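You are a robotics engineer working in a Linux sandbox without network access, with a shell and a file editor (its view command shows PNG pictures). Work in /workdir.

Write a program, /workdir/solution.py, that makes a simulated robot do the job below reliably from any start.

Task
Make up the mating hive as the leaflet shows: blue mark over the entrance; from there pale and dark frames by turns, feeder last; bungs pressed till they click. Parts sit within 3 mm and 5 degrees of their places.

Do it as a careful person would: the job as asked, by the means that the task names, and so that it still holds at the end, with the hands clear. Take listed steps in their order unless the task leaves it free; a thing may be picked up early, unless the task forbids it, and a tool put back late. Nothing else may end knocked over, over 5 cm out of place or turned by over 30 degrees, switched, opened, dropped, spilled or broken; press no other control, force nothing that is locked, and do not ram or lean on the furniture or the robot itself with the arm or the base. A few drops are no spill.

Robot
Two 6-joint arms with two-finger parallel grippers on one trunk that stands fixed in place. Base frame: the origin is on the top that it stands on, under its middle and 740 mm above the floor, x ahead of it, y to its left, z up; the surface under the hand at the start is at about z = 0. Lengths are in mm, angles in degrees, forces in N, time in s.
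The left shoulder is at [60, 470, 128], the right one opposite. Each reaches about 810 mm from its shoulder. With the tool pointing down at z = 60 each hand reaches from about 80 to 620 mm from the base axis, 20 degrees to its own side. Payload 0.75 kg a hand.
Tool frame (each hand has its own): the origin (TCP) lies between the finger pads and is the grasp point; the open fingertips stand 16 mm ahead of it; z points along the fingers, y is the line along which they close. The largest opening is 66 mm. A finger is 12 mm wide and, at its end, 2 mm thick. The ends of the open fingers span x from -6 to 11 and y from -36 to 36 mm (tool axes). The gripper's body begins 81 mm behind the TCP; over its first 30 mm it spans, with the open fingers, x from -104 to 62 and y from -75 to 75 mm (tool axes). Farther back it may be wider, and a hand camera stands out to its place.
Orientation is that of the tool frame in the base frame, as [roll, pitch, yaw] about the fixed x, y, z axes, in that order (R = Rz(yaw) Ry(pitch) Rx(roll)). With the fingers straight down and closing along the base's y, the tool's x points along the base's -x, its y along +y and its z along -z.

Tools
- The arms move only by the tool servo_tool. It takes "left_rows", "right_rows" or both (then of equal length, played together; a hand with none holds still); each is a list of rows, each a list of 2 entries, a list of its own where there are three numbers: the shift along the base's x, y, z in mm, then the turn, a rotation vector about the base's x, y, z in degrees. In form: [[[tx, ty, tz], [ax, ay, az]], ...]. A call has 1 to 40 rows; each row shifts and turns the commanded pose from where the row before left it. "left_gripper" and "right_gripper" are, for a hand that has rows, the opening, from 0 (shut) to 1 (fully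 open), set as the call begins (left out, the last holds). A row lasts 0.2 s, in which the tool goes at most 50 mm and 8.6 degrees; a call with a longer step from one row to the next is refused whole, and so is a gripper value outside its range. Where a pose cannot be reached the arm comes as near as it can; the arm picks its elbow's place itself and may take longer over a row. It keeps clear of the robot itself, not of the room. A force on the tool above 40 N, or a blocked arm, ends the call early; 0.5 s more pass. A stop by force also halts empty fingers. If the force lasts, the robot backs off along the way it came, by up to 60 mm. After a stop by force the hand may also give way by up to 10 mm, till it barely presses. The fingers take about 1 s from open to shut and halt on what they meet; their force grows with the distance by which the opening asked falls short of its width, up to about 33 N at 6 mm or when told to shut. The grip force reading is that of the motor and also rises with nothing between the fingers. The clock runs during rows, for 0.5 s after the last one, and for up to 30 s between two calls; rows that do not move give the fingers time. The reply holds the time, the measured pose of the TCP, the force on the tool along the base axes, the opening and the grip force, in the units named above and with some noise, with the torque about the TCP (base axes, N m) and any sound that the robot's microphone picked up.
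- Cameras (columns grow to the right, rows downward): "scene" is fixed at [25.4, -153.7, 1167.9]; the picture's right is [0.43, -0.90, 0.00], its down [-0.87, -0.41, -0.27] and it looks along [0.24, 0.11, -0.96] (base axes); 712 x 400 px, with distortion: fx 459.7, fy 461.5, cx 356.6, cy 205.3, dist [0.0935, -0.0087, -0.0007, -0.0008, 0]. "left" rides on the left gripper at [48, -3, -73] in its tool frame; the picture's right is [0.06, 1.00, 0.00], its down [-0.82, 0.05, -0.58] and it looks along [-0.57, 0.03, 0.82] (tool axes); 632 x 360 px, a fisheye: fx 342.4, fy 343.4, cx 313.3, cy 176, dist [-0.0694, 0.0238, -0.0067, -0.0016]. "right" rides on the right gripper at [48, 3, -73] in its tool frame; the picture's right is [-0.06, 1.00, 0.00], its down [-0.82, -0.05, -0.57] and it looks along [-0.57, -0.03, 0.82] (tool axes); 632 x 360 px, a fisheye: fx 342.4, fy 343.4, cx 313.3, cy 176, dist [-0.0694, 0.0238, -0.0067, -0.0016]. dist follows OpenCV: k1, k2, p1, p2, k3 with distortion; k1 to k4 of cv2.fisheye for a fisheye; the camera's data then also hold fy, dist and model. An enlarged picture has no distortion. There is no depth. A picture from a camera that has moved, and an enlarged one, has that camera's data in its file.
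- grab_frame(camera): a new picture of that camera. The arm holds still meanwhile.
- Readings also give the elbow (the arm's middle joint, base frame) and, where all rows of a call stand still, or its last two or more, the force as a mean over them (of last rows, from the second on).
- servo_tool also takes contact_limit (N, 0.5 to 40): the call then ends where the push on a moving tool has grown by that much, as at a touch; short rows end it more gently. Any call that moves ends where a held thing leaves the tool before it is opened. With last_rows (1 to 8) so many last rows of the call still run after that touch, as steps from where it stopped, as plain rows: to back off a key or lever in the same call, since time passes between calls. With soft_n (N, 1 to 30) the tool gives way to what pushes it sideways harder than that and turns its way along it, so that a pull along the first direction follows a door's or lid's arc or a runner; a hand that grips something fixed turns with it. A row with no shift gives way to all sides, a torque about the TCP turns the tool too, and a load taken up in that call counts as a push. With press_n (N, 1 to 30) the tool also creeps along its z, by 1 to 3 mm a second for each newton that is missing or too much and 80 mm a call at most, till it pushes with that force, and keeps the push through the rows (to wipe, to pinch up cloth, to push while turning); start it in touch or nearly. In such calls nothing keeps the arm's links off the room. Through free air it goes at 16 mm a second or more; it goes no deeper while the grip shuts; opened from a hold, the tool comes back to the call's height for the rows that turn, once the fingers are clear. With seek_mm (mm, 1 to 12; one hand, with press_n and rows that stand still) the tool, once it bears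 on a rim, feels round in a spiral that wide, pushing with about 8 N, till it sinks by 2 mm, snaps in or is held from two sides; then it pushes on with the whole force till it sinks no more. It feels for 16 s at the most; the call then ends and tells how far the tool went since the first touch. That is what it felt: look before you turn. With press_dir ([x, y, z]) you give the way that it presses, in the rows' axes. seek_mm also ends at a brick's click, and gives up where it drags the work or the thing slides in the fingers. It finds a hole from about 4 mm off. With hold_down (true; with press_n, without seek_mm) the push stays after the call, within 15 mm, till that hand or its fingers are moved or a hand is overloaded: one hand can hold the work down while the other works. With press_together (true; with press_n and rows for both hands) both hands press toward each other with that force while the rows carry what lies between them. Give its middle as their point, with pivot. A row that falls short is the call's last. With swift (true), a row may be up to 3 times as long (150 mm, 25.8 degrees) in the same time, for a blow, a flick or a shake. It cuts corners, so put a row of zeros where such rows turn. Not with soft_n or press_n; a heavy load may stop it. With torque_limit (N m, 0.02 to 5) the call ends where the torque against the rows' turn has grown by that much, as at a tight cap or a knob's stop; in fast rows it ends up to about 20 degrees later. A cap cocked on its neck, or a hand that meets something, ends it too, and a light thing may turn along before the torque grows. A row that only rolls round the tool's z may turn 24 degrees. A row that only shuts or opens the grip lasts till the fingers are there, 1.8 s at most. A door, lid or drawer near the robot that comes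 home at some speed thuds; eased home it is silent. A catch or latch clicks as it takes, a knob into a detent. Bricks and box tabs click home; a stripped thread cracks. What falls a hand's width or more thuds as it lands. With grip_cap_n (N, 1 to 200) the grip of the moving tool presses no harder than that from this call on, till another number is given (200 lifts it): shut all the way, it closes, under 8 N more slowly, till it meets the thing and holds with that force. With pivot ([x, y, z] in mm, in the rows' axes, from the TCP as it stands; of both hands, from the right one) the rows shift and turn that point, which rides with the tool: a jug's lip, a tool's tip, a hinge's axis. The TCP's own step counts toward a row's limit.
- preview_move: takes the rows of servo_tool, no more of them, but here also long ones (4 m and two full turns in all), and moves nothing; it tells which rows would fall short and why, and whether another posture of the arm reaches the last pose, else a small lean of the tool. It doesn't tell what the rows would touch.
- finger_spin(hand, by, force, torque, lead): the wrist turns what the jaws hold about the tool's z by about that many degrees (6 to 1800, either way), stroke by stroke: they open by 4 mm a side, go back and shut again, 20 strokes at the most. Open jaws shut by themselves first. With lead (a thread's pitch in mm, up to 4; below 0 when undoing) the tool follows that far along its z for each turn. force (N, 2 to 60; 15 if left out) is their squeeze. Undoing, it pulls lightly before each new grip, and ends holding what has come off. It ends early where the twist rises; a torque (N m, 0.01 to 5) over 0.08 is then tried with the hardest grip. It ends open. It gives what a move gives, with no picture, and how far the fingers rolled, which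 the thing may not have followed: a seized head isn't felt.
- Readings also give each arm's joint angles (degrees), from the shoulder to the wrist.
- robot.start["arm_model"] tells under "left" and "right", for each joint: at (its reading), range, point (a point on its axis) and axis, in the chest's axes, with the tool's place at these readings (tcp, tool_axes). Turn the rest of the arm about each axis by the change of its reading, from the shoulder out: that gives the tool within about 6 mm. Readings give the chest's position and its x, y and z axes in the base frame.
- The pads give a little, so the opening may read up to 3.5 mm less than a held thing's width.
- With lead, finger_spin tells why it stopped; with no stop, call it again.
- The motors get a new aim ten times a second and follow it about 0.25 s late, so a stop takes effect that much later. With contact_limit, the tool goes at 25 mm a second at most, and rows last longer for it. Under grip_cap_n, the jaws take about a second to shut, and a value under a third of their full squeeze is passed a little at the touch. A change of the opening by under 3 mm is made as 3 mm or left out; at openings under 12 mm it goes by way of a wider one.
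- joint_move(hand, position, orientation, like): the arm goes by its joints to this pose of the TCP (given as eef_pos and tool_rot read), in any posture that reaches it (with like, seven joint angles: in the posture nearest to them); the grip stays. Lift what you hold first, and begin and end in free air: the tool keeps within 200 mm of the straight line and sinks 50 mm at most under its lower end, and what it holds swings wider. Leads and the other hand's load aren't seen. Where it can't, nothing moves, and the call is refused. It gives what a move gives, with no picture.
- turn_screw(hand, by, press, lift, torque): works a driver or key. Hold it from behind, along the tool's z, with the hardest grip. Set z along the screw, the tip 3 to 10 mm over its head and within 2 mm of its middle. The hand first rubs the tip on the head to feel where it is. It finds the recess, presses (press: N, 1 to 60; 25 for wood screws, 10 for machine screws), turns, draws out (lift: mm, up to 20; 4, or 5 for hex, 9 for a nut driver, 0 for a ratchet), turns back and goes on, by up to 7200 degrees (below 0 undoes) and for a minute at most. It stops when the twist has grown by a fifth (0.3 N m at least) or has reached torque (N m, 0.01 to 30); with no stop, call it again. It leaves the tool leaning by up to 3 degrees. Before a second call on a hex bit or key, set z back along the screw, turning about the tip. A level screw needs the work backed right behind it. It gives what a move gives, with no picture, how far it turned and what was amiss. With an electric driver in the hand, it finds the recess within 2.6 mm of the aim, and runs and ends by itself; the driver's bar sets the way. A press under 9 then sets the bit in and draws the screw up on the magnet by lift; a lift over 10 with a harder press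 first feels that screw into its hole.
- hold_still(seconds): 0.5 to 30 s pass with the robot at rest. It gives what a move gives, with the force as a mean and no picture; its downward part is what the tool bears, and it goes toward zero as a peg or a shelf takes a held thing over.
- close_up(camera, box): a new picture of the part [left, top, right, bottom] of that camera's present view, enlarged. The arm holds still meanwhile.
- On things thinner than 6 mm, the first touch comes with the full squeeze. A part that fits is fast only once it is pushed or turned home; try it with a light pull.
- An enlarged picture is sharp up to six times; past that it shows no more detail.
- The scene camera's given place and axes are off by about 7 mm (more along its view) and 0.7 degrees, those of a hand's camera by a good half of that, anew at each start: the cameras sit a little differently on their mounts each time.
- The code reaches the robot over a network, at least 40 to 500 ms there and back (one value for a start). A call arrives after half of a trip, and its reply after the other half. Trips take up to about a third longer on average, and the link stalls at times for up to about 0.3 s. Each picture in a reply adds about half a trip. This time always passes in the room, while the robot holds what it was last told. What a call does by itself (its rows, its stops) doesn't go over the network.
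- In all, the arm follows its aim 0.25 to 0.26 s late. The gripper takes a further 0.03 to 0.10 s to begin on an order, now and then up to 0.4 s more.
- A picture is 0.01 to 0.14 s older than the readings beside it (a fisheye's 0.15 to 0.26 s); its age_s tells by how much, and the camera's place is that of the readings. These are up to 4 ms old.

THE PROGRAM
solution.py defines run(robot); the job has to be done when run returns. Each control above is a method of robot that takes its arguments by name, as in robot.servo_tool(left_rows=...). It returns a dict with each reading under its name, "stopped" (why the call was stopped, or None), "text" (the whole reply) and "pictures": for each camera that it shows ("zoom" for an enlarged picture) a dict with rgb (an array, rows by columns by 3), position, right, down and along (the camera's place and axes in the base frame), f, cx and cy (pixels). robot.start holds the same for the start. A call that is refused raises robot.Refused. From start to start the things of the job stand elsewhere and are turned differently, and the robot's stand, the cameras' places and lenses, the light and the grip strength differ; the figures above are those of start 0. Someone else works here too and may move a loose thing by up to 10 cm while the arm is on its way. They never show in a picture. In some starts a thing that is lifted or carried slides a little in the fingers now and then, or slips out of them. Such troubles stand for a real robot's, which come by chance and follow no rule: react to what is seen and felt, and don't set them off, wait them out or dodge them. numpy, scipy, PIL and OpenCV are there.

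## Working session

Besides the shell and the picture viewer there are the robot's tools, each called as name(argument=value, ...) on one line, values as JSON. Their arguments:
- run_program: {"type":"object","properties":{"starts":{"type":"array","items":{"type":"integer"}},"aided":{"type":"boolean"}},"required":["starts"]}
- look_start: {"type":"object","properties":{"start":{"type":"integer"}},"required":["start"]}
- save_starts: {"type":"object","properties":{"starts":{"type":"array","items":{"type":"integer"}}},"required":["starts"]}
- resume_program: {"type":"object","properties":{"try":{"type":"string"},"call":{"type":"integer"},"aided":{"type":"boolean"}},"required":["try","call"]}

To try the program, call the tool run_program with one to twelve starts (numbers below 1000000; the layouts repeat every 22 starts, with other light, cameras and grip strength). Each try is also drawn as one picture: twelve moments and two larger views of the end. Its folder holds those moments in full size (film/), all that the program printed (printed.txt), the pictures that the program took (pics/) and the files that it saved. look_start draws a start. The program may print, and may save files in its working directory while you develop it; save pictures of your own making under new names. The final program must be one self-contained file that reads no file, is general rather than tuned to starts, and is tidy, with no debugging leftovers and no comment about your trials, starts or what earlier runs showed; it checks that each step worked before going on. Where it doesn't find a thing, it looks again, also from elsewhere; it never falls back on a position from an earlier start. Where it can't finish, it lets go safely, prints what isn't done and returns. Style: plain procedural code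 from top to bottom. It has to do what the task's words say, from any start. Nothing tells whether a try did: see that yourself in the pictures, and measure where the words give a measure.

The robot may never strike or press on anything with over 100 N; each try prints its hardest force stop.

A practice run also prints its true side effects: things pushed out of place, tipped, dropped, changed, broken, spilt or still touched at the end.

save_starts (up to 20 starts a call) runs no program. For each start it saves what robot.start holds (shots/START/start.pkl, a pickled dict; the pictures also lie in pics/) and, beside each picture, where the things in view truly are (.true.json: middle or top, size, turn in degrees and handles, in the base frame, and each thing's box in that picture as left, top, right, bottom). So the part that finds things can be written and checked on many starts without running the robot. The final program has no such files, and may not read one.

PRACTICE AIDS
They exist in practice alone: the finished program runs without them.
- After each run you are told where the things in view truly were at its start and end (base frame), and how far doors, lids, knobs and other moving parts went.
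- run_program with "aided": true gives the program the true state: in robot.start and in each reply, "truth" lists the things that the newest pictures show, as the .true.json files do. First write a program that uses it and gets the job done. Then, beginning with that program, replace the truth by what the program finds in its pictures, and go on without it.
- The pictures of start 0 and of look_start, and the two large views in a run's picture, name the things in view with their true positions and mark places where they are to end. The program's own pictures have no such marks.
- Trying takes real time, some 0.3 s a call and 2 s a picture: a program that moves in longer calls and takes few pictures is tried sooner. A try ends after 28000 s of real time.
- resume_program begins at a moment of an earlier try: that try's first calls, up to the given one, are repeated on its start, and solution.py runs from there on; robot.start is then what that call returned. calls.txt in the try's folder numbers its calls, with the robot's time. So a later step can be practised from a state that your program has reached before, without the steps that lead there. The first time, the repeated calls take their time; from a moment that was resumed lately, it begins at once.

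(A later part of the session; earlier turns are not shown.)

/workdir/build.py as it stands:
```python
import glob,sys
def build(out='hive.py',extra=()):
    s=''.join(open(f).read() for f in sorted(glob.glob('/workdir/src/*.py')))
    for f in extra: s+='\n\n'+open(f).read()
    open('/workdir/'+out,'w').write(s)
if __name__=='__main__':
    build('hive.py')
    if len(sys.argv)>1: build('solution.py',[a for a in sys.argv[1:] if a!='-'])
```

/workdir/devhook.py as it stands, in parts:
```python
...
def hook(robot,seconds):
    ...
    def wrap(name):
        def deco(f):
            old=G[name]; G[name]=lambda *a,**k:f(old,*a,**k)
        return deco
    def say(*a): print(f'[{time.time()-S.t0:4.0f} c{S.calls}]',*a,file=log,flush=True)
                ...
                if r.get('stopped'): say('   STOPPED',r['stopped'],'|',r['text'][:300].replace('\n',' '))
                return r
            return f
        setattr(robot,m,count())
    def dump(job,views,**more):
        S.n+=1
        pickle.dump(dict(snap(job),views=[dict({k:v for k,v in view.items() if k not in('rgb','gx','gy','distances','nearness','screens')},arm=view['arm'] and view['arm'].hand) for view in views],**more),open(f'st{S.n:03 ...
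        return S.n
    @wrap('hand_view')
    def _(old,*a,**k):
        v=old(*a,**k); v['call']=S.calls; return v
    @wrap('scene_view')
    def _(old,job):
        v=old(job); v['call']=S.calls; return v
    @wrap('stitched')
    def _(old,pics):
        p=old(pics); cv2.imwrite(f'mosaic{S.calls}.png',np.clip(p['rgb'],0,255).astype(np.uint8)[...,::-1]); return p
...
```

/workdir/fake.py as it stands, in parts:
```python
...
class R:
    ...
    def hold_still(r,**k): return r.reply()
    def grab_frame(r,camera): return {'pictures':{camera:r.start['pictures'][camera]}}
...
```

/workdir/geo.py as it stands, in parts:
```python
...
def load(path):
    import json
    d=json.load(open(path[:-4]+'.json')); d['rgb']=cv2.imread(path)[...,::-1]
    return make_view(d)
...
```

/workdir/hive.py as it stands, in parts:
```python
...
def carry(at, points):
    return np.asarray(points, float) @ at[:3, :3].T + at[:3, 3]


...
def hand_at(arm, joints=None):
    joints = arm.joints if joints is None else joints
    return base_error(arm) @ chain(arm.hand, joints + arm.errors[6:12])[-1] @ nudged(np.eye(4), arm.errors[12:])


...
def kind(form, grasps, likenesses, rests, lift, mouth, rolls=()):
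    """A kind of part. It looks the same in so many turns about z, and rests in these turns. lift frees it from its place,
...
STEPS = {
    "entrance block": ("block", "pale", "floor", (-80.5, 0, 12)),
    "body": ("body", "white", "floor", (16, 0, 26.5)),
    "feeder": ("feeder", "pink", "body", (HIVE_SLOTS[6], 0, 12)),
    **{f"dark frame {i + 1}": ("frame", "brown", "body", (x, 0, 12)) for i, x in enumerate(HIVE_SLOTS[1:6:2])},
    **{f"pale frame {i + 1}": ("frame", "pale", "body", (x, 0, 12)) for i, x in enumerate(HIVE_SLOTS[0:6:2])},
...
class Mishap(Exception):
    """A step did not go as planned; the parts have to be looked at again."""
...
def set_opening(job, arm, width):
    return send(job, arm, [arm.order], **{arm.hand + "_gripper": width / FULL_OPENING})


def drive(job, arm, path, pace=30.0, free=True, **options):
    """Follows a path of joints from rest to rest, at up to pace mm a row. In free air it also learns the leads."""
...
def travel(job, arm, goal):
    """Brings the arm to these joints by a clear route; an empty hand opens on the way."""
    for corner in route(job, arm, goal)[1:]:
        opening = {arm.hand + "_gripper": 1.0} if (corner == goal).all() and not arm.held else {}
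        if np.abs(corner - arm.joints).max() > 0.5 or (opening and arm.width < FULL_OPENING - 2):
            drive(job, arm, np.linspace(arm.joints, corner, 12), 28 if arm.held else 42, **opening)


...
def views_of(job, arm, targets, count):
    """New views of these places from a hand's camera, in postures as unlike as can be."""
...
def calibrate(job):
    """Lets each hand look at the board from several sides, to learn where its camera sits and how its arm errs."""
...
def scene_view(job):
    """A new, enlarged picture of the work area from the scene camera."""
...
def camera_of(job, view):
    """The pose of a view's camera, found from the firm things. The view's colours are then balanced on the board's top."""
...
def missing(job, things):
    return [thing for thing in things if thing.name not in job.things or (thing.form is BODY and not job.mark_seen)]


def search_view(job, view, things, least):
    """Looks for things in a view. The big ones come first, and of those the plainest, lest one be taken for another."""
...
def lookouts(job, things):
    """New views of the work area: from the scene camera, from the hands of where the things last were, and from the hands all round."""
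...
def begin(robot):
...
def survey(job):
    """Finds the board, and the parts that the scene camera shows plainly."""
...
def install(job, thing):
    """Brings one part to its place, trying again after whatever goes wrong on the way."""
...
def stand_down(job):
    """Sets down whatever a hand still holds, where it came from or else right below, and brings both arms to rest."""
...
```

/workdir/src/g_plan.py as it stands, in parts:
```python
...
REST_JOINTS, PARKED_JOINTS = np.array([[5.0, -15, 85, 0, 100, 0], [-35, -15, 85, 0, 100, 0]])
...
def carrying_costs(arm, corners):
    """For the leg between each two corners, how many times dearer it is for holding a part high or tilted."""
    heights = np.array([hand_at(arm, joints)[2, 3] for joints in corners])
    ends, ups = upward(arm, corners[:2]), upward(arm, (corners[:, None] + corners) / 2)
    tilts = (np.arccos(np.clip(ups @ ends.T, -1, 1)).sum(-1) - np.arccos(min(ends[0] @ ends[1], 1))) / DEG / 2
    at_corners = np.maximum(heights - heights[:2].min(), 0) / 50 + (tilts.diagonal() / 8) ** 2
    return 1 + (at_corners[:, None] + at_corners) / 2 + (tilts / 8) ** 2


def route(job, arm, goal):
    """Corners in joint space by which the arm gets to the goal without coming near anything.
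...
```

```bash
cd /workdir; sed -i 's|heights\[:2\].min(), 0) / 50|heights[:2].min(), 0) / 30|' src/g_plan.py
sed -i "s/^    @wrap('hand_view')/    S.dump,S.wrap=dump,wrap\n    @wrap('hand_view')/" devhook.py
cat > x10.py <<'EOF'
# practice only: lets go of each part once on its way, records views and truth, then tries the normal recovery
def run(robot):
    import time,pickle
    S=hook(robot,5200); S.dropped=set(); S.fresh=None; rng=np.random.default_rng(int(abs(robot.start['pictures']['scene']['f'])*1000)); S.truth=None
    @S.wrap('travel')
    def _(old,job,arm,goal):
        t=arm.held
        if not t or t.name in S.dropped: return old(job,arm,goal)
        S.dropped.add(t.name)
        C=route(job,arm,goal); P=np.concatenate([np.linspace(a,b,30) for a,b in zip(C,C[1:])])
        L=np.cumsum(np.linalg.norm(np.diff([hand_at(arm,q)[:2,3] for q in P],axis=0),axis=1)); share=rng.uniform(0.05,0.95)
        drive(job,arm,P[:np.searchsorted(L,share*L[-1])+2],28)
        say('DROP',t.name,round(share,2),carry(hand_at(arm)@arm.grip,t.kind.middle).round())
        set_opening(job,arm,min(arm.width+8,66)); robot.hold_still(seconds=1); set_opening(job,arm,0); S.fresh=t
        raise Mishap('let go on purpose')
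    @S.wrap('recover')
    def _(old,job):
        old(job); t,S.fresh=S.fresh,None
        if t and t.name not in job.things:
            for arm in job.arms.values(): travel(job,arm,PARKED_JOINTS)
            T=robot.grab_frame(camera='scene').get('truth') or []
            v=scene_view(job); camera_of(job,v); ns=[S.dump(job,[v],thing=t.name)]
            for arm in job.arms.values():
                for v in views_of(job,arm,[carry(t.at,t.kind.middle)*(1,1,0.4)],2):
                    T=T+(S.last.get('truth') or []); camera_of(job,v); ns.append(S.dump(job,[v],thing=t.name))
                travel(job,arm,PARKED_JOINTS)
            key={'entr':'entrance','body':'hive body','feed':'frame feeder','dark':'dark comb','pale':'pale wax','inne':'inner cover','yell':'queen cell','red ':'feed bung','roof':'hive roof'}[t.name[:4]]
            mine=[x for x in T if key in x['name'] and not any(o.kind is t.kind and o.colour==t.colour and x['tilt']<4 and np.linalg.norm(carry(o.at,o.kind.middle)-job.things['board'].at[:3,3]-(x['centre']-S.board))<6 for o in job.things.values())]
            say('LANDED',t.name,ns,mine and (np.round(mine[0]['centre']-S.board+job.things['board'].at[:3,3]).tolist(),'tilt',mine[0]['tilt'],'yaw',mine[0]['yaw']))
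    @S.wrap('seek')
    def _(old,job,things):
        for view in lookouts(job,things) if missing(job,things) else ():
            search_view(job,view,things,0.27)
            if not missing(job,things): return
        if missing(job,things): raise KeyError('not found')
    S.board=np.array(next(x['centre'] for x in robot.start['truth'] if x['name'] in('hive floor','hive work board')))*(1,1,0); S.board=np.round(S.board/25)*25
    job=begin(robot); survey(job); calibrate(job); out=[]
    for name in STEPS:
        try: install(job,job.parts[name]); out.append('ok')
        except (Mishap,robot.Refused,KeyError) as e:
            say('GAVEUP',name,e); out.append(name+': '+str(e)[:30]); stand_down(job)
            if name in('body','inner cover'):
                if name=='body': break
                for n in('inner cover','yellow bung','red bung'): job.parts.pop(n); job.things.pop(n,0)
            job.parts.pop(name,0)
    print(out,round(time.time()-S.t0))
EOF
python3 build.py devhook.py x10.py; python3 -c "
import json
for s in (3,7,10,13): print([x['name'] for x in json.load(open(f'shots/{s}/pics/000_scene.true.json'))['things'] if 'floor' in x['name'] or 'board' in x['name']], {k for x in json.load(open(f'shots/{s}/pics/000_scene.true.json'))['things'] for k in x}, all('tilt' in x for x in json.load(open(f'shots/{s}/pics/000_scene.true.json'))['things']))"
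```

```text
['hive floor', 'hive work board'] {'name', 'yaw', 'tilt', 'centre', 'foot_top_z', 'size', 'box'} True
[] {'name', 'yaw', 'tilt', 'centre', 'foot_top_z', 'size', 'box'} True
['hive floor', 'hive work board'] {'name', 'yaw', 'tilt', 'centre', 'foot_top_z', 'size', 'box'} True
['hive floor', 'hive work board'] {'name', 'yaw', 'tilt', 'centre', 'foot_top_z', 'size', 'box'} True
```

```bash
cd /workdir; python3 - <<'EOF'
s=open('x10.py').read()
a=s.index("    S.board=np.array(next"); b=s.index("    job=begin(robot)")
line=s[a:b].replace("robot.start['truth']","robot.grab_frame(camera='scene')['truth']")
s=s[:a]+"    job=begin(robot); survey(job)\n"+line+"    calibrate(job); out=[]\n"+s[s.index("    for name in STEPS:"):]
open('x10.py','w').write(s)
EOF
tail -16 x10.py; python3 build.py devhook.py x10.py
```

```text
        for view in lookouts(job,things) if missing(job,things) else ():
            search_view(job,view,things,0.27)
            if not missing(job,things): return
        if missing(job,things): raise KeyError('not found')
    job=begin(robot); survey(job)
    S.board=np.array(next(x['centre'] for x in robot.grab_frame(camera='scene')['truth'] if x['name'] in('hive floor','hive work board')))*(1,1,0); S.board=np.round(S.board/25)*25
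    calibrate(job); out=[]
    for name in STEPS:
        try: install(job,job.parts[name]); out.append('ok')
        except (Mishap,robot.Refused,KeyError) as e:
            say('GAVEUP',name,e); out.append(name+': '+str(e)[:30]); stand_down(job)
            if name in('body','inner cover'):
                if name=='body': break
                for n in('inner cover','yellow bung','red bung'): job.parts.pop(n); job.things.pop(n,0)
            job.parts.pop(name,0)
    print(out,round(time.time()-S.t0))
```

run_program(starts=[47,54,79,63], aided=true)

```text
start 47: the program crashed; ended at 38 s after 16 calls; force stops 0; side effects: none; picture: runs/036_start47/film.png
truly, at the start (base frame, mm): entrance block middle [272.0, 176.0, 16.0], turned -130.0 degrees; hive body middle [440.0, 123.0, 59.0], turned 98.0 degrees; pale wax frame middle [417.0, -225.0, 56.0], turned -90.0 degrees; dark comb frame middle [249.0, -225.0, 56.0], turned -90.0 degrees; pale wax frame middle [291.0, -225.0, 56.0], turned -90.0 degrees; dark comb frame middle [333.0, -225.0, 56.0], turned -90.0 degrees; pale wax frame middle [501.0, -225.0, 56.0], turned -90.0 degrees; dark comb frame middle [459.0, -225.0, 56.0], turned -90.0 degrees; frame feeder middle [375.0, -225.0, 56.0], turned -90.0 degrees; hive inner cover middle [435.0, 363.0, 26.0], turned -142.0 degrees; hive roof middle [446.0, -441.0, 32.0], turned 5.0 degrees; feed bung middle [77.0, 241.0, 11.0], turned 159.0 degrees; queen cell bung middle [139.0, 320.0, 11.0], turned -128.0 degrees; hive floor middle [374.0, -50.0, 28.0], turned -90.0 degrees; hive work board middle [375.0, -50.0, 40.0], turned -90.0 degrees; hive leaflet middle [673.0, -57.0, 133.0], turned -89.0 degrees
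truly, at the end (base frame, mm): entrance block middle [272.0, 176.0, 16.0], turned -130.0 degrees; hive body middle [440.0, 123.0, 59.0], turned 98.0 degrees; pale wax frame middle [417.0, -225.0, 56.0], turned -90.0 degrees; dark comb frame middle [249.0, -225.0, 56.0], turned -90.0 degrees; pale wax frame middle [291.0, -225.0, 56.0], turned -90.0 degrees; dark comb frame middle [333.0, -225.0, 56.0], turned -90.0 degrees; pale wax frame middle [501.0, -225.0, 56.0], turned -90.0 degrees; dark comb frame middle [459.0, -225.0, 56.0], turned -90.0 degrees; frame feeder middle [375.0, -225.0, 56.0], turned -90.0 degrees; hive inner cover middle [435.0, 363.0, 26.0], turned -142.0 degrees; hive roof middle [446.0, -441.0, 32.0], turned 5.0 degrees; feed bung middle [77.0, 241.0, 11.0], turned 159.0 degrees; queen cell bung middle [139.0, 320.0, 11.0], turned -128.0 degrees
Traceback (most recent call last):
  File "solution.py", line 2042, in run
    S.board=np.array(next(x['centre'] for x in robot.grab_frame(camera='scene')['truth'] if x['name'] in('hive floor','hive work board')))*(1,1,0); S.board=np.round(S.board/25)*25
                     ~~~~^^^^^^^^^^^^^^^^^^^^^^^^^^^^^^^^^^^^^^^^^^^^^^^^^^^^^^^^^^^^^^^^^^^^^^^^^^^^^^^^^^^^^^^^^^^^^^^^^^^^^^^^^^^^^^^^
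StopIteration

start 54: the program crashed; ended at 39 s after 16 calls; force stops 0; side effects: none; picture: runs/036_start54/film.png
truly, at the start (base frame, mm): entrance block middle [196.0, 163.0, 16.0], turned -113.0 degrees; hive body middle [374.0, 136.0, 59.0], turned 95.0 degrees; pale wax frame middle [367.0, -225.0, 56.0], turned -90.0 degrees; dark comb frame middle [199.0, -225.0, 56.0], turned -90.0 degrees; pale wax frame middle [241.0, -225.0, 56.0], turned -90.0 degrees; dark comb frame middle [283.0, -225.0, 56.0], turned -90.0 degrees; pale wax frame middle [451.0, -225.0, 56.0], turned -90.0 degrees; dark comb frame middle [409.0, -225.0, 56.0], turned -90.0 degrees; frame feeder middle [325.0, -225.0, 56.0], turned -90.0 degrees; hive inner cover middle [416.0, 360.0, 23.0], turned -33.0 degrees; hive roof middle [410.0, -438.0, 32.0], turned 176.0 degrees; feed bung middle [182.0, 424.0, 11.0], turned 53.0 degrees; queen cell bung middle [85.0, 284.0, 11.0], turned 28.0 degrees; hive floor middle [324.0, -50.0, 28.0], turned -90.0 degrees; hive work board middle [325.0, -50.0, 40.0], turned -90.0 degrees; hive leaflet middle [611.0, -26.0, 133.0], turned -93.0 degrees
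truly, at the end (base frame, mm): entrance block middle [196.0, 163.0, 16.0], turned -113.0 degrees; hive body middle [374.0, 136.0, 59.0], turned 95.0 degrees; pale wax frame middle [367.0, -225.0, 56.0], turned -90.0 degrees; dark comb frame middle [199.0, -225.0, 56.0], turned -90.0 degrees; pale wax frame middle [241.0, -225.0, 56.0], turned -90.0 degrees; dark comb frame middle [283.0, -225.0, 56.0], turned -90.0 degrees; pale wax frame middle [451.0, -225.0, 56.0], turned -90.0 degrees; dark comb frame middle [409.0, -225.0, 56.0], turned -90.0 degrees; frame feeder middle [325.0, -225.0, 56.0], turned -90.0 degrees; hive inner cover middle [416.0, 360.0, 23.0], turned -33.0 degrees; hive roof middle [410.0, -438.0, 32.0], turned 176.0 degrees; feed bung middle [182.0, 424.0, 11.0], turned 53.0 degrees; queen cell bung middle [85.0, 284.0, 11.0], turned 28.0 degrees
Traceback (most recent call last):
  File "solution.py", line 2042, in run
    S.board=np.array(next(x['centre'] for x in robot.grab_frame(camera='scene')['truth'] if x['name'] in('hive floor','hive work board')))*(1,1,0); S.board=np.round(S.board/25)*25
                     ~~~~^^^^^^^^^^^^^^^^^^^^^^^^^^^^^^^^^^^^^^^^^^^^^^^^^^^^^^^^^^^^^^^^^^^^^^^^^^^^^^^^^^^^^^^^^^^^^^^^^^^^^^^^^^^^^^^^
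StopIteration

start 79: the program crashed; ended at 37 s after 16 calls; force stops 0; side effects: none; picture: runs/036_start79/film.png
truly, at the start (base frame, mm): entrance block middle [210.0, 153.0, 15.0], turned -19.0 degrees; hive body middle [405.0, 125.0, 59.0], turned -90.0 degrees; pale wax frame middle [417.0, -225.0, 56.0], turned -90.0 degrees; dark comb frame middle [249.0, -225.0, 56.0], turned -90.0 degrees; pale wax frame middle [291.0, -225.0, 56.0], turned -90.0 degrees; dark comb frame middle [333.0, -225.0, 56.0], turned -90.0 degrees; pale wax frame middle [501.0, -225.0, 56.0], turned -90.0 degrees; dark comb frame middle [459.0, -225.0, 56.0], turned -90.0 degrees; frame feeder middle [375.0, -225.0, 56.0], turned -90.0 degrees; hive inner cover middle [444.0, 331.0, 23.0], turned 5.0 degrees; hive roof middle [405.0, -405.0, 32.0], turned -90.0 degrees; feed bung middle [232.0, 267.0, 20.0], turned 19.0 degrees; queen cell bung middle [151.0, 270.0, 11.0], turned -104.0 degrees; hive floor middle [374.0, -50.0, 28.0], turned -90.0 degrees; hive work board middle [375.0, -50.0, 40.0], turned -90.0 degrees; hive leaflet middle [657.0, -164.0, 133.0], turned -92.0 degrees
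truly, at the end (base frame, mm): entrance block middle [210.0, 153.0, 15.0], turned -19.0 degrees; hive body middle [405.0, 125.0, 59.0], turned -90.0 degrees; pale wax frame middle [417.0, -225.0, 56.0], turned -90.0 degrees; dark comb frame middle [249.0, -225.0, 56.0], turned -90.0 degrees; pale wax frame middle [291.0, -225.0, 56.0], turned -90.0 degrees; dark comb frame middle [333.0, -225.0, 56.0], turned -90.0 degrees; pale wax frame middle [501.0, -225.0, 56.0], turned -90.0 degrees; dark comb frame middle [459.0, -225.0, 56.0], turned -90.0 degrees; frame feeder middle [375.0, -225.0, 56.0], turned -90.0 degrees; hive inner cover middle [444.0, 331.0, 23.0], turned 5.0 degrees; hive roof middle [405.0, -405.0, 32.0], turned -90.0 degrees; feed bung middle [232.0, 267.0, 20.0], turned 19.0 degrees; queen cell bung middle [151.0, 270.0, 11.0], turned -104.0 degrees
Traceback (most recent call last):
  File "solution.py", line 2042, in run
    S.board=np.array(next(x['centre'] for x in robot.grab_frame(camera='scene')['truth'] if x['name'] in('hive floor','hive work board')))*(1,1,0); S.board=np.round(S.board/25)*25
                     ~~~~^^^^^^^^^^^^^^^^^^^^^^^^^^^^^^^^^^^^^^^^^^^^^^^^^^^^^^^^^^^^^^^^^^^^^^^^^^^^^^^^^^^^^^^^^^^^^^^^^^^^^^^^^^^^^^^^
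StopIteration

start 63: the program crashed; ended at 40 s after 15 calls; force stops 0; side effects: none; picture: runs/036_start63/film.png
truly, at the start (base frame, mm): entrance block middle [184.0, 261.0, 16.0], turned -10.0 degrees; hive body middle [355.0, 175.0, 59.0], turned -90.0 degrees; pale wax frame middle [367.0, -175.0, 56.0], turned -90.0 degrees; dark comb frame middle [199.0, -175.0, 56.0], turned -90.0 degrees; pale wax frame middle [241.0, -175.0, 56.0], turned -90.0 degrees; dark comb frame middle [283.0, -175.0, 56.0], turned -90.0 degrees; pale wax frame middle [451.0, -175.0, 56.0], turned -90.0 degrees; dark comb frame middle [409.0, -175.0, 56.0], turned -90.0 degrees; frame feeder middle [325.0, -175.0, 56.0], turned -90.0 degrees; hive inner cover middle [373.0, 404.0, 23.0], turned -88.0 degrees; hive roof middle [332.0, -359.0, 32.0], turned 83.0 degrees; feed bung middle [200.0, 398.0, 20.0], turned -94.0 degrees; queen cell bung middle [129.0, 345.0, 11.0], turned 141.0 degrees; hive floor middle [324.0, 0.0, 28.0], turned -90.0 degrees; hive work board middle [325.0, 0.0, 40.0], turned -90.0 degrees; hive leaflet middle [632.0, -67.0, 133.0], turned -90.0 degrees
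truly, at the end (base frame, mm): entrance block middle [184.0, 261.0, 16.0], turned -10.0 degrees; hive body middle [355.0, 175.0, 59.0], turned -90.0 degrees; pale wax frame middle [367.0, -175.0, 56.0], turned -90.0 degrees; dark comb frame middle [199.0, -175.0, 56.0], turned -90.0 degrees; pale wax frame middle [241.0, -175.0, 56.0], turned -90.0 degrees; dark comb frame middle [283.0, -175.0, 56.0], turned -90.0 degrees; pale wax frame middle [451.0, -175.0, 56.0], turned -90.0 degrees; dark comb frame middle [409.0, -175.0, 56.0], turned -90.0 degrees; frame feeder middle [325.0, -175.0, 56.0], turned -90.0 degrees; hive inner cover middle [373.0, 404.0, 23.0], turned -88.0 degrees; hive roof middle [332.0, -359.0, 32.0], turned 83.0 degrees; feed bung middle [200.0, 398.0, 20.0], turned -94.0 degrees; queen cell bung middle [129.0, 345.0, 11.0], turned 141.0 degrees
Traceback (most recent call last):
  File "solution.py", line 2042, in run
    S.board=np.array(next(x['centre'] for x in robot.grab_frame(camera='scene')['truth'] if x['name'] in('hive floor','hive work board')))*(1,1,0); S.board=np.round(S.board/25)*25
                     ~~~~^^^^^^^^^^^^^^^^^^^^^^^^^^^^^^^^^^^^^^^^^^^^^^^^^^^^^^^^^^^^^^^^^^^^^^^^^^^^^^^^^^^^^^^^^^^^^^^^^^^^^^^^^^^^^^^^
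StopIteration
```

```bash
cd /workdir; ls; wc -l src/*; cat x10.py; cat devhook.py
```

```text
__pycache__
build.py
cams006.pkl
colours.pkl
dev.py
devhook.py
devworld.py
e1.py
e10.py
e11.py
e12.py
e13.py
e2.py
e3.py
e4.py
e5.py
e6.py
e7.py
e8.py
e9.py
ed.py
err9.pkl
fake.py
geo.py
geo1.pkl
hive.py
mkres.py
mock.py
mont.py
pics
refit.py
rep.py
runs
shots
solution.py
solution_clean_030.py
src
src_ctx4
src_ctx5
src_ctx6
src_ctx7
start0
t1.py
t10.py
t11.py
t12.py
t13.py
t14.py
t15.py
t16.py
t17.py
t18.py
t19.py
t2.py
t20.py
t21.py
t22.py
t23.py
t24.py
t25.py
t26.py
t27.py
t28.py
t29.py
t3.py
t30.py
t31.py
t32.py
t32b.py
t33.py
t34.py
t35.py
t36.py
t37.py
t38.py
t39.py
t4.py
t40.py
t41.py
t42.py
t43.py
t44.py
t45.py
t46.py
t47.py
t48.py
t49.py
t5.py
t50.py
t51.py
t6.py
t7.py
t8.py
t9.py
tab.py
truth.py
undef.py
v
x1.py
x10.py
x2.py
x3.py
x4.py
x5.py
x6.py
x7.py
x8.py
x9.py
   83 src/a_poses.py
   82 src/b_shapes.py
   99 src/c_arms.py
  297 src/d_vision.py
  104 src/e_parts.py
  125 src/f_motion.py
  253 src/g_plan.py
  127 src/h_look.py
  343 src/i_survey.py
  148 src/j_work.py
  188 src/k_job.py
 1849 total
# practice only: lets go of each part once on its way, records views and truth, then tries the normal recovery
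def run(robot):
    import time,pickle
    S=hook(robot,5200); S.dropped=set(); S.fresh=None; rng=np.random.default_rng(int(abs(robot.start['pictures']['scene']['f'])*1000)); S.truth=None
    @S.wrap('travel')
    def _(old,job,arm,goal):
        t=arm.held
        if not t or t.name in S.dropped: return old(job,arm,goal)
        S.dropped.add(t.name)
        C=route(job,arm,goal); P=np.concatenate([np.linspace(a,b,30) for a,b in zip(C,C[1:])])
        L=np.cumsum(np.linalg.norm(np.diff([hand_at(arm,q)[:2,3] for q in P],axis=0),axis=1)); share=rng.uniform(0.05,0.95)
        drive(job,arm,P[:np.searchsorted(L,share*L[-1])+2],28)
        say('DROP',t.name,round(share,2),carry(hand_at(arm)@arm.grip,t.kind.middle).round())
        set_opening(job,arm,min(arm.width+8,66)); robot.hold_still(seconds=1); set_opening(job,arm,0); S.fresh=t
        raise Mishap('let go on purpose')
    @S.wrap('recover')
    def _(old,job):
        old(job); t,S.fresh=S.fresh,None
        if t and t.name not in job.things:
            for arm in job.arms.values(): travel(job,arm,PARKED_JOINTS)
            T=robot.grab_frame(camera='scene').get('truth') or []
            v=scene_view(job); camera_of(job,v); ns=[S.dump(job,[v],thing=t.name)]
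            for arm in job.arms.values():
                for v in views_of(job,arm,[carry(t.at,t.kind.middle)*(1,1,0.4)],2):
                    T=T+(S.last.get('truth') or []); camera_of(job,v); ns.append(S.dump(job,[v],thing=t.name))
                travel(job,arm,PARKED_JOINTS)
            key={'entr':'entrance','body':'hive body','feed':'frame feeder','dark':'dark comb','pale':'pale wax','inne':'inner cover','yell':'queen cell','red ':'feed bung','roof':'hive roof'}[t.name[:4]]
            mine=[x for x in T if key in x['name'] and not any(o.kind is t.kind and o.colour==t.colour and x['tilt']<4 and np.linalg.norm(carry(o.at,o.kind.middle)-job.things['board'].at[:3,3]-(x['centre']-S.board))<6 for o in job.things.values())]
            say('LANDED',t.name,ns,mine and (np.round(mine[0]['centre']-S.board+job.things['board'].at[:3,3]).tolist(),'tilt',mine[0]['tilt'],'yaw',mine[0]['yaw']))
    @S.wrap('seek')
    def _(old,job,things):
        for view in lookouts(job,things) if missing(job,things) else ():
            search_view(job,view,things,0.27)
            if not missing(job,things): return
        if missing(job,things): raise KeyError('not found')
    job=begin(robot); survey(job)
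    S.board=np.array(next(x['centre'] for x in robot.grab_frame(camera='scene')['truth'] if x['name'] in('hive floor','hive work board')))*(1,1,0); S.board=np.round(S.board/25)*25
    calibrate(job); out=[]
    for name in STEPS:
        try: install(job,job.parts[name]); out.append('ok')
        except (Mishap,robot.Refused,KeyError) as e:
            say('GAVEUP',name,e); out.append(name+': '+str(e)[:30]); stand_down(job)
            if name in('body','inner cover'):
                if name=='body': break
                for n in('inner cover','yellow bung','red bung'): job.parts.pop(n); job.things.pop(n,0)
            job.parts.pop(name,0)
    print(out,round(time.time()-S.t0))
# practice only: logging hooks, appended to hive.py
def snap(job):
    import copy
    kn=lambda t:None if t.kind is None else next(k for k,v in KINDS.items() if v is t.kind)
    th=lambda t:dict({k:copy.deepcopy(v) for k,v in vars(t).items() if k not in('kind','form')},kind=kn(t))
    lens=lambda v:{a:b for a,b in v.items() if a not in('distances','nearness','gx','gy','rgb','screens','arm')}
    return dict(things={n:th(t) for n,t in {**job.parts,**job.things}.items()},known=list(job.things),
        arms={h:{k:(v.name if k=='held' and v else lens(v) if k=='lens' else copy.deepcopy(v)) for k,v in vars(x).items()} for h,x in job.arms.items()},
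        rest={k:(lens(v) if k=='scene_lens' else copy.deepcopy(v)) for k,v in vars(job).items() if k not in('robot','arms','things','parts')})
def unsnap(robot,st):
    job=SimpleNamespace(robot=robot,arms={},**{'clicks':0,**st['rest']}); T={}
    for n,t in st['things'].items():
        k=KINDS.get(STEPS[n][0] if n in STEPS else t['kind']); T[n]=SimpleNamespace(**dict(vars(new_thing(n,STEPS[n][0] if n in STEPS else None,None)),**dict(t,kind=k,form=k.form if k else BOARD)))
    job.parts={n:T[n] for n in STEPS}; job.things={n:T[n] for n in st['known']}
    for h,x in st['arms'].items():
        arm=job.arms[h]=SimpleNamespace(**dict(vars(new_arm(h)),**dict(x,held=T[x['held']] if x['held'] else None)))
        arm.lens=dict(arm.lens,screens=[(fingers(FULL_OPENING),inverse(arm.mount))])
        if 'rgb' not in arm.lens: arm.lens['rgb']=None
    return job
def restore(robot,path):
    import pickle
    st=pickle.load(open(path,'rb')); DEV.calls=st.get('calls',0); return unsnap(robot,st)
def overlay(view,camera,things,focus):
    im=np.clip(view['rgb'],0,255).astype(np.uint8)[...,::-1].copy()
    for n,(form,at,seen) in things.items():
        if seen:
            p,w=outline(view,camera,form,at,[(f,a) for m,(f,a,_) in things.items() if m!=n])
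            if len(p):
                for q in traces(view,inverse(camera)@at,p,w)[0]: cv2.circle(im,tuple(np.round(q*16).astype(int)),11,(255,0,255) if n==focus else (255,160,0),-1,cv2.LINE_AA,4)
    return im
def hook(robot,seconds):
    import sys,time,pickle,traceback; sys.path.insert(0,'/workdir')
    import dev; dev.watchdog(seconds); G=globals(); S=SimpleNamespace(n=0,t0=time.time(),calls=0,push=0,w=0,notes=[],depth=0); G['DEV']=S
    log=open('log.txt','w')
    def wrap(name):
        def deco(f):
            old=G[name]; G[name]=lambda *a,**k:f(old,*a,**k)
        return deco
    def say(*a): print(f'[{time.time()-S.t0:4.0f} c{S.calls}]',*a,file=log,flush=True)
    G['say']=say
    for m in ('servo_tool','joint_move','grab_frame','close_up','preview_move','hold_still'):
        def count(m=m,old=getattr(robot,m)):
            def f(**k):
                try: r=old(**k)
                except robot.Refused as e: say('   REFUSED',m,str(e)[:200]); raise
                finally: S.calls+=1
                S.last=r
                if r.get('heard'): say('   SOUND',r['heard'])
                if r.get('stopped'): say('   STOPPED',r['stopped'],'|',r['text'][:300].replace('\n',' '))
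                return r
            return f
        setattr(robot,m,count())
    def dump(job,views,**more):
        S.n+=1
        pickle.dump(dict(snap(job),views=[dict({k:v for k,v in view.items() if k not in('rgb','gx','gy','distances','nearness','screens')},arm=view['arm'] and view['arm'].hand) for view in views],**more),open(f'st{S.n:03d}.pkl','wb'))
        return S.n
    S.dump,S.wrap=dump,wrap
    @wrap('hand_view')
    def _(old,*a,**k):
        v=old(*a,**k); v['call']=S.calls; return v
    @wrap('scene_view')
    def _(old,job):
        v=old(job); v['call']=S.calls; return v
    @wrap('stitched')
    def _(old,pics):
        p=old(pics); cv2.imwrite(f'mosaic{S.calls}.png',np.clip(p['rgb'],0,255).astype(np.uint8)[...,::-1]); return p
    @wrap('look')
    def _(old,job,views,thing=None,doubt=None):
        before=[v['arm'] and hand_at(v['arm']) for v in views]; at=thing.at if thing else None
        n=dump(job,views,thing=thing and thing.name,doubt=doubt)
        items=old(job,views,thing,doubt); out=f'  look{n}'
        for i,v in enumerate(views):
            if thing: cv2.imwrite(f'ov{n:03d}_{i}.jpg',overlay(v,items[i]['at'],{k:(t['form'],t['at'],t['seen']) for k,t in items.items() if t['form']},thing.name))
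            out+=f" {v['arm'].hand[0] if v['arm'] else 's'}:{items[i]['count']}/{items[i]['score']:.2f}"
            if v['arm']: e=twist_to(hand_at(v['arm']),before[i]); out+=f" d{np.linalg.norm(e[:3]):.1f}/{np.linalg.norm(e[3:])/DEG:.1f}"
        if thing:
            r=items[thing.name]; e=twist_to(r['at'],at); out+=f" | {thing.name} {r['count']}/{r['score']:.2f} at{r['at'][:3,3].round(1)} d{e[:3].round(1)}{(e[3:]/DEG).round(1)}"
        say(out); return items
    @wrap('plainest')
    def _(old,*a):
        S.best=old(*a); return S.best
    @wrap('locate')
    def _(old,job,view,thing,radius,least):
        camera_of(job,view); at=thing.at; n=dump(job,[view],thing=thing.name,radius=radius,least=least); ok=old(job,view,thing,radius,least); b=S.best; out=''
        if 'at' in b:
            m=carry(b['at'],thing.kind.middle); out=f"{b['count']}/{b['score']:.2f} mid{m.round(1)} up{b['at'][2,:3].round(2)} yaw{yaw_of(b['at']):.0f}"+('' if at is None else f" d{(m-carry(at,thing.kind.middle)).round(1)}")
            if view['arm']: cv2.imwrite(f'ov{n:03d}_0.jpg',overlay(view,view['camera'],{**{k:(t.form,t.at,t.firm) for k,t in job.things.items()},thing.name:(thing.form,b['at'],True)},thing.name))
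        say(f"  locate{n}",view['arm'].hand[0] if view['arm'] else 's',thing.name,radius,ok,f"plain {b['plain']:.2f}",out,'mark' if thing.form is BODY and job.mark_seen else ''); return ok
    @wrap('find_board')
    def _(old,job,view):
        dump(job,[view]); ok=old(job,view); say('board',ok,ok and job.things['board'].at[:2,3].round(1),ok and round(yaw_of(job.things['board'].at),1)); return ok
    @wrap('read_rack')
    def _(old,job,view):
        old(job,view); say('rack',''.join(t.name[0] for t in sorted((t for t in job.things.values() if t.hangs),key=lambda t:t.at[0,3])))
    @wrap('plan_move')
    def _(old,job,thing,goals):
        n=dump(job,[],thing=thing.name,goals=goals); m=old(job,thing,goals)
        if not m: say(f'PLAN{n}',thing.name,'none'); return m
        z=m.hand[:3,2]; zt=(thing.at@m.grasp)[:3,2]
        say(f'PLAN{n}',thing.name,m.arm.hand,'held' if m.arm.held else '','w',m.width,'tip',carry(m.grasp,FINGERTIP).round(),f"roll {np.degrees(np.arcsin((thing.at@m.grasp)[2,1])):.0f} lean {np.degrees(np.arccos(-zt[2])):.0f}>{np.degrees(np.arccos(-z[2])):.0f}@{np.degrees(np.arctan2(z[1],z[0])):.0f} cam{'under' if m.hand[2,0]<0 else 'top'}",'goal' if m.last else 'REST',m.place[:3,3].round(1)); return m
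    @wrap('settle')
    def _(old,job,arm,goal,point=FINGERTIP,within=(.6,.6,1.5),**k):
        c=S.calls; old(job,arm,goal,point,within,**k); e=carry(hand_at(arm),point)-carry(goal,point)
        if (np.abs(e)>within).any(): say('   unsettled',e.round(1),round(gap(hand_at(arm),goal)[1],1))
    @wrap('lower')
    def _(old,job,arm,goal,*a,**k):
        mid=carry(arm.grip,arm.held.kind.middle); S.steps=[]; S.err=lambda:(carry(hand_at(arm),mid)-carry(goal,mid)).round(1); e0=S.err()
        try: r=old(job,arm,goal,*a,**k)
        finally: st=S.steps; S.steps=None
        e=twist_to(hand_at(arm),goal); say('   lower',' '.join(','.join(f'{x:g}' for x in v) for v in [e0]+st+[S.err()]),(e[3:]/DEG).round(1),'F',S.last.get(arm.hand+'_force'),'w',arm.width); return r
    @wrap('check_hold')
    def _(old,arm,width):
        if abs(arm.width-S.w)>0.25: say('   width',arm.width,'of',width)
        S.w=arm.width; old(arm,width)
    @wrap('drive')
    def _(old,job,arm,path,pace=30.0,free=True,**k):
        rec=dict(c=S.calls,hand=arm.hand,held=arm.held and arm.held.name,path=np.array(path),q0=arm.joints,o0=arm.order,lead=arm.lead.copy(),free=free,pace=pace,by=[f.name for f in traceback.extract_stack() if f.name not in('_','<lambda>','f')][-3:])
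        r=old(job,arm,path,pace,free,**k)
        with open('drives.pkl','ab') as f: pickle.dump(dict(rec,q1=arm.joints,o1=arm.order,F=r[arm.hand+'_force']),f)
        if getattr(S,'steps',None) is not None: S.steps.append(S.err())
        if np.abs(arm.joints-path[-1]).max()>3: say('   OFF',arm.hand,(arm.joints-path[-1]).round(1))
        return r
    @wrap('send')
    def _(old,job,arm,orders,**k):
        r=old(job,arm,orders,**k)
        if S.push: S.push.append(f"{r[arm.hand+'_force'][2]:.0f}N:"+','.join(f'{x:.1f}' for x in carry(hand_at(arm),S.point)-carry(S.push[0],S.point)))
        return r
    @wrap('bear_down')
    def _(old,job,arm,forces,point=FINGERTIP,drag=(0,0)):
        S.push=[hand_at(arm)] if len(forces)>1 else 0; S.point=point
        try: old(job,arm,forces,point,drag)
        finally:
            if S.push: say('    push',np.round(drag,1),*S.push[1:])
            S.push=0
    @wrap('advance')
    def _(old,job,thing):
        S.moves+=1
        try: return old(job,thing)
        except (Mishap,robot.Refused) as e:
            say('MISHAP',e,'@',[f.name for f in traceback.extract_tb(e.__traceback__) if f.name not in('_','<lambda>','f')]); S.notes.append(f'{thing.name}: {str(e)[:70]}'); raise
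    def save(job,tag):
        pickle.dump(dict(snap(job),calls=S.calls),open(f"ck_{tag.replace(' ','_')}.pkl",'wb')); say('CHECKPOINT',tag,'call',S.calls)
    @wrap('install')
    def _(old,job,thing):
        save(job,thing.name); S.moves=0; old(job,thing)
        e=twist_to(thing.at,min(place_of(job,thing)@thing.kind.likenesses,key=lambda a:gap(a,thing.at)[1])); say('DONE',thing.name,S.moves,e[:3].round(1),(e[3:]/DEG).round(1))
        if S.moves>1: S.notes.append(f'{thing.name} x{S.moves}')
    return S
def resume(robot,path,first):
    job=restore(robot,path); steps=list(STEPS)
    for name in steps[steps.index(first):]: install(job,job.parts[name])
    stand_down(job)
```

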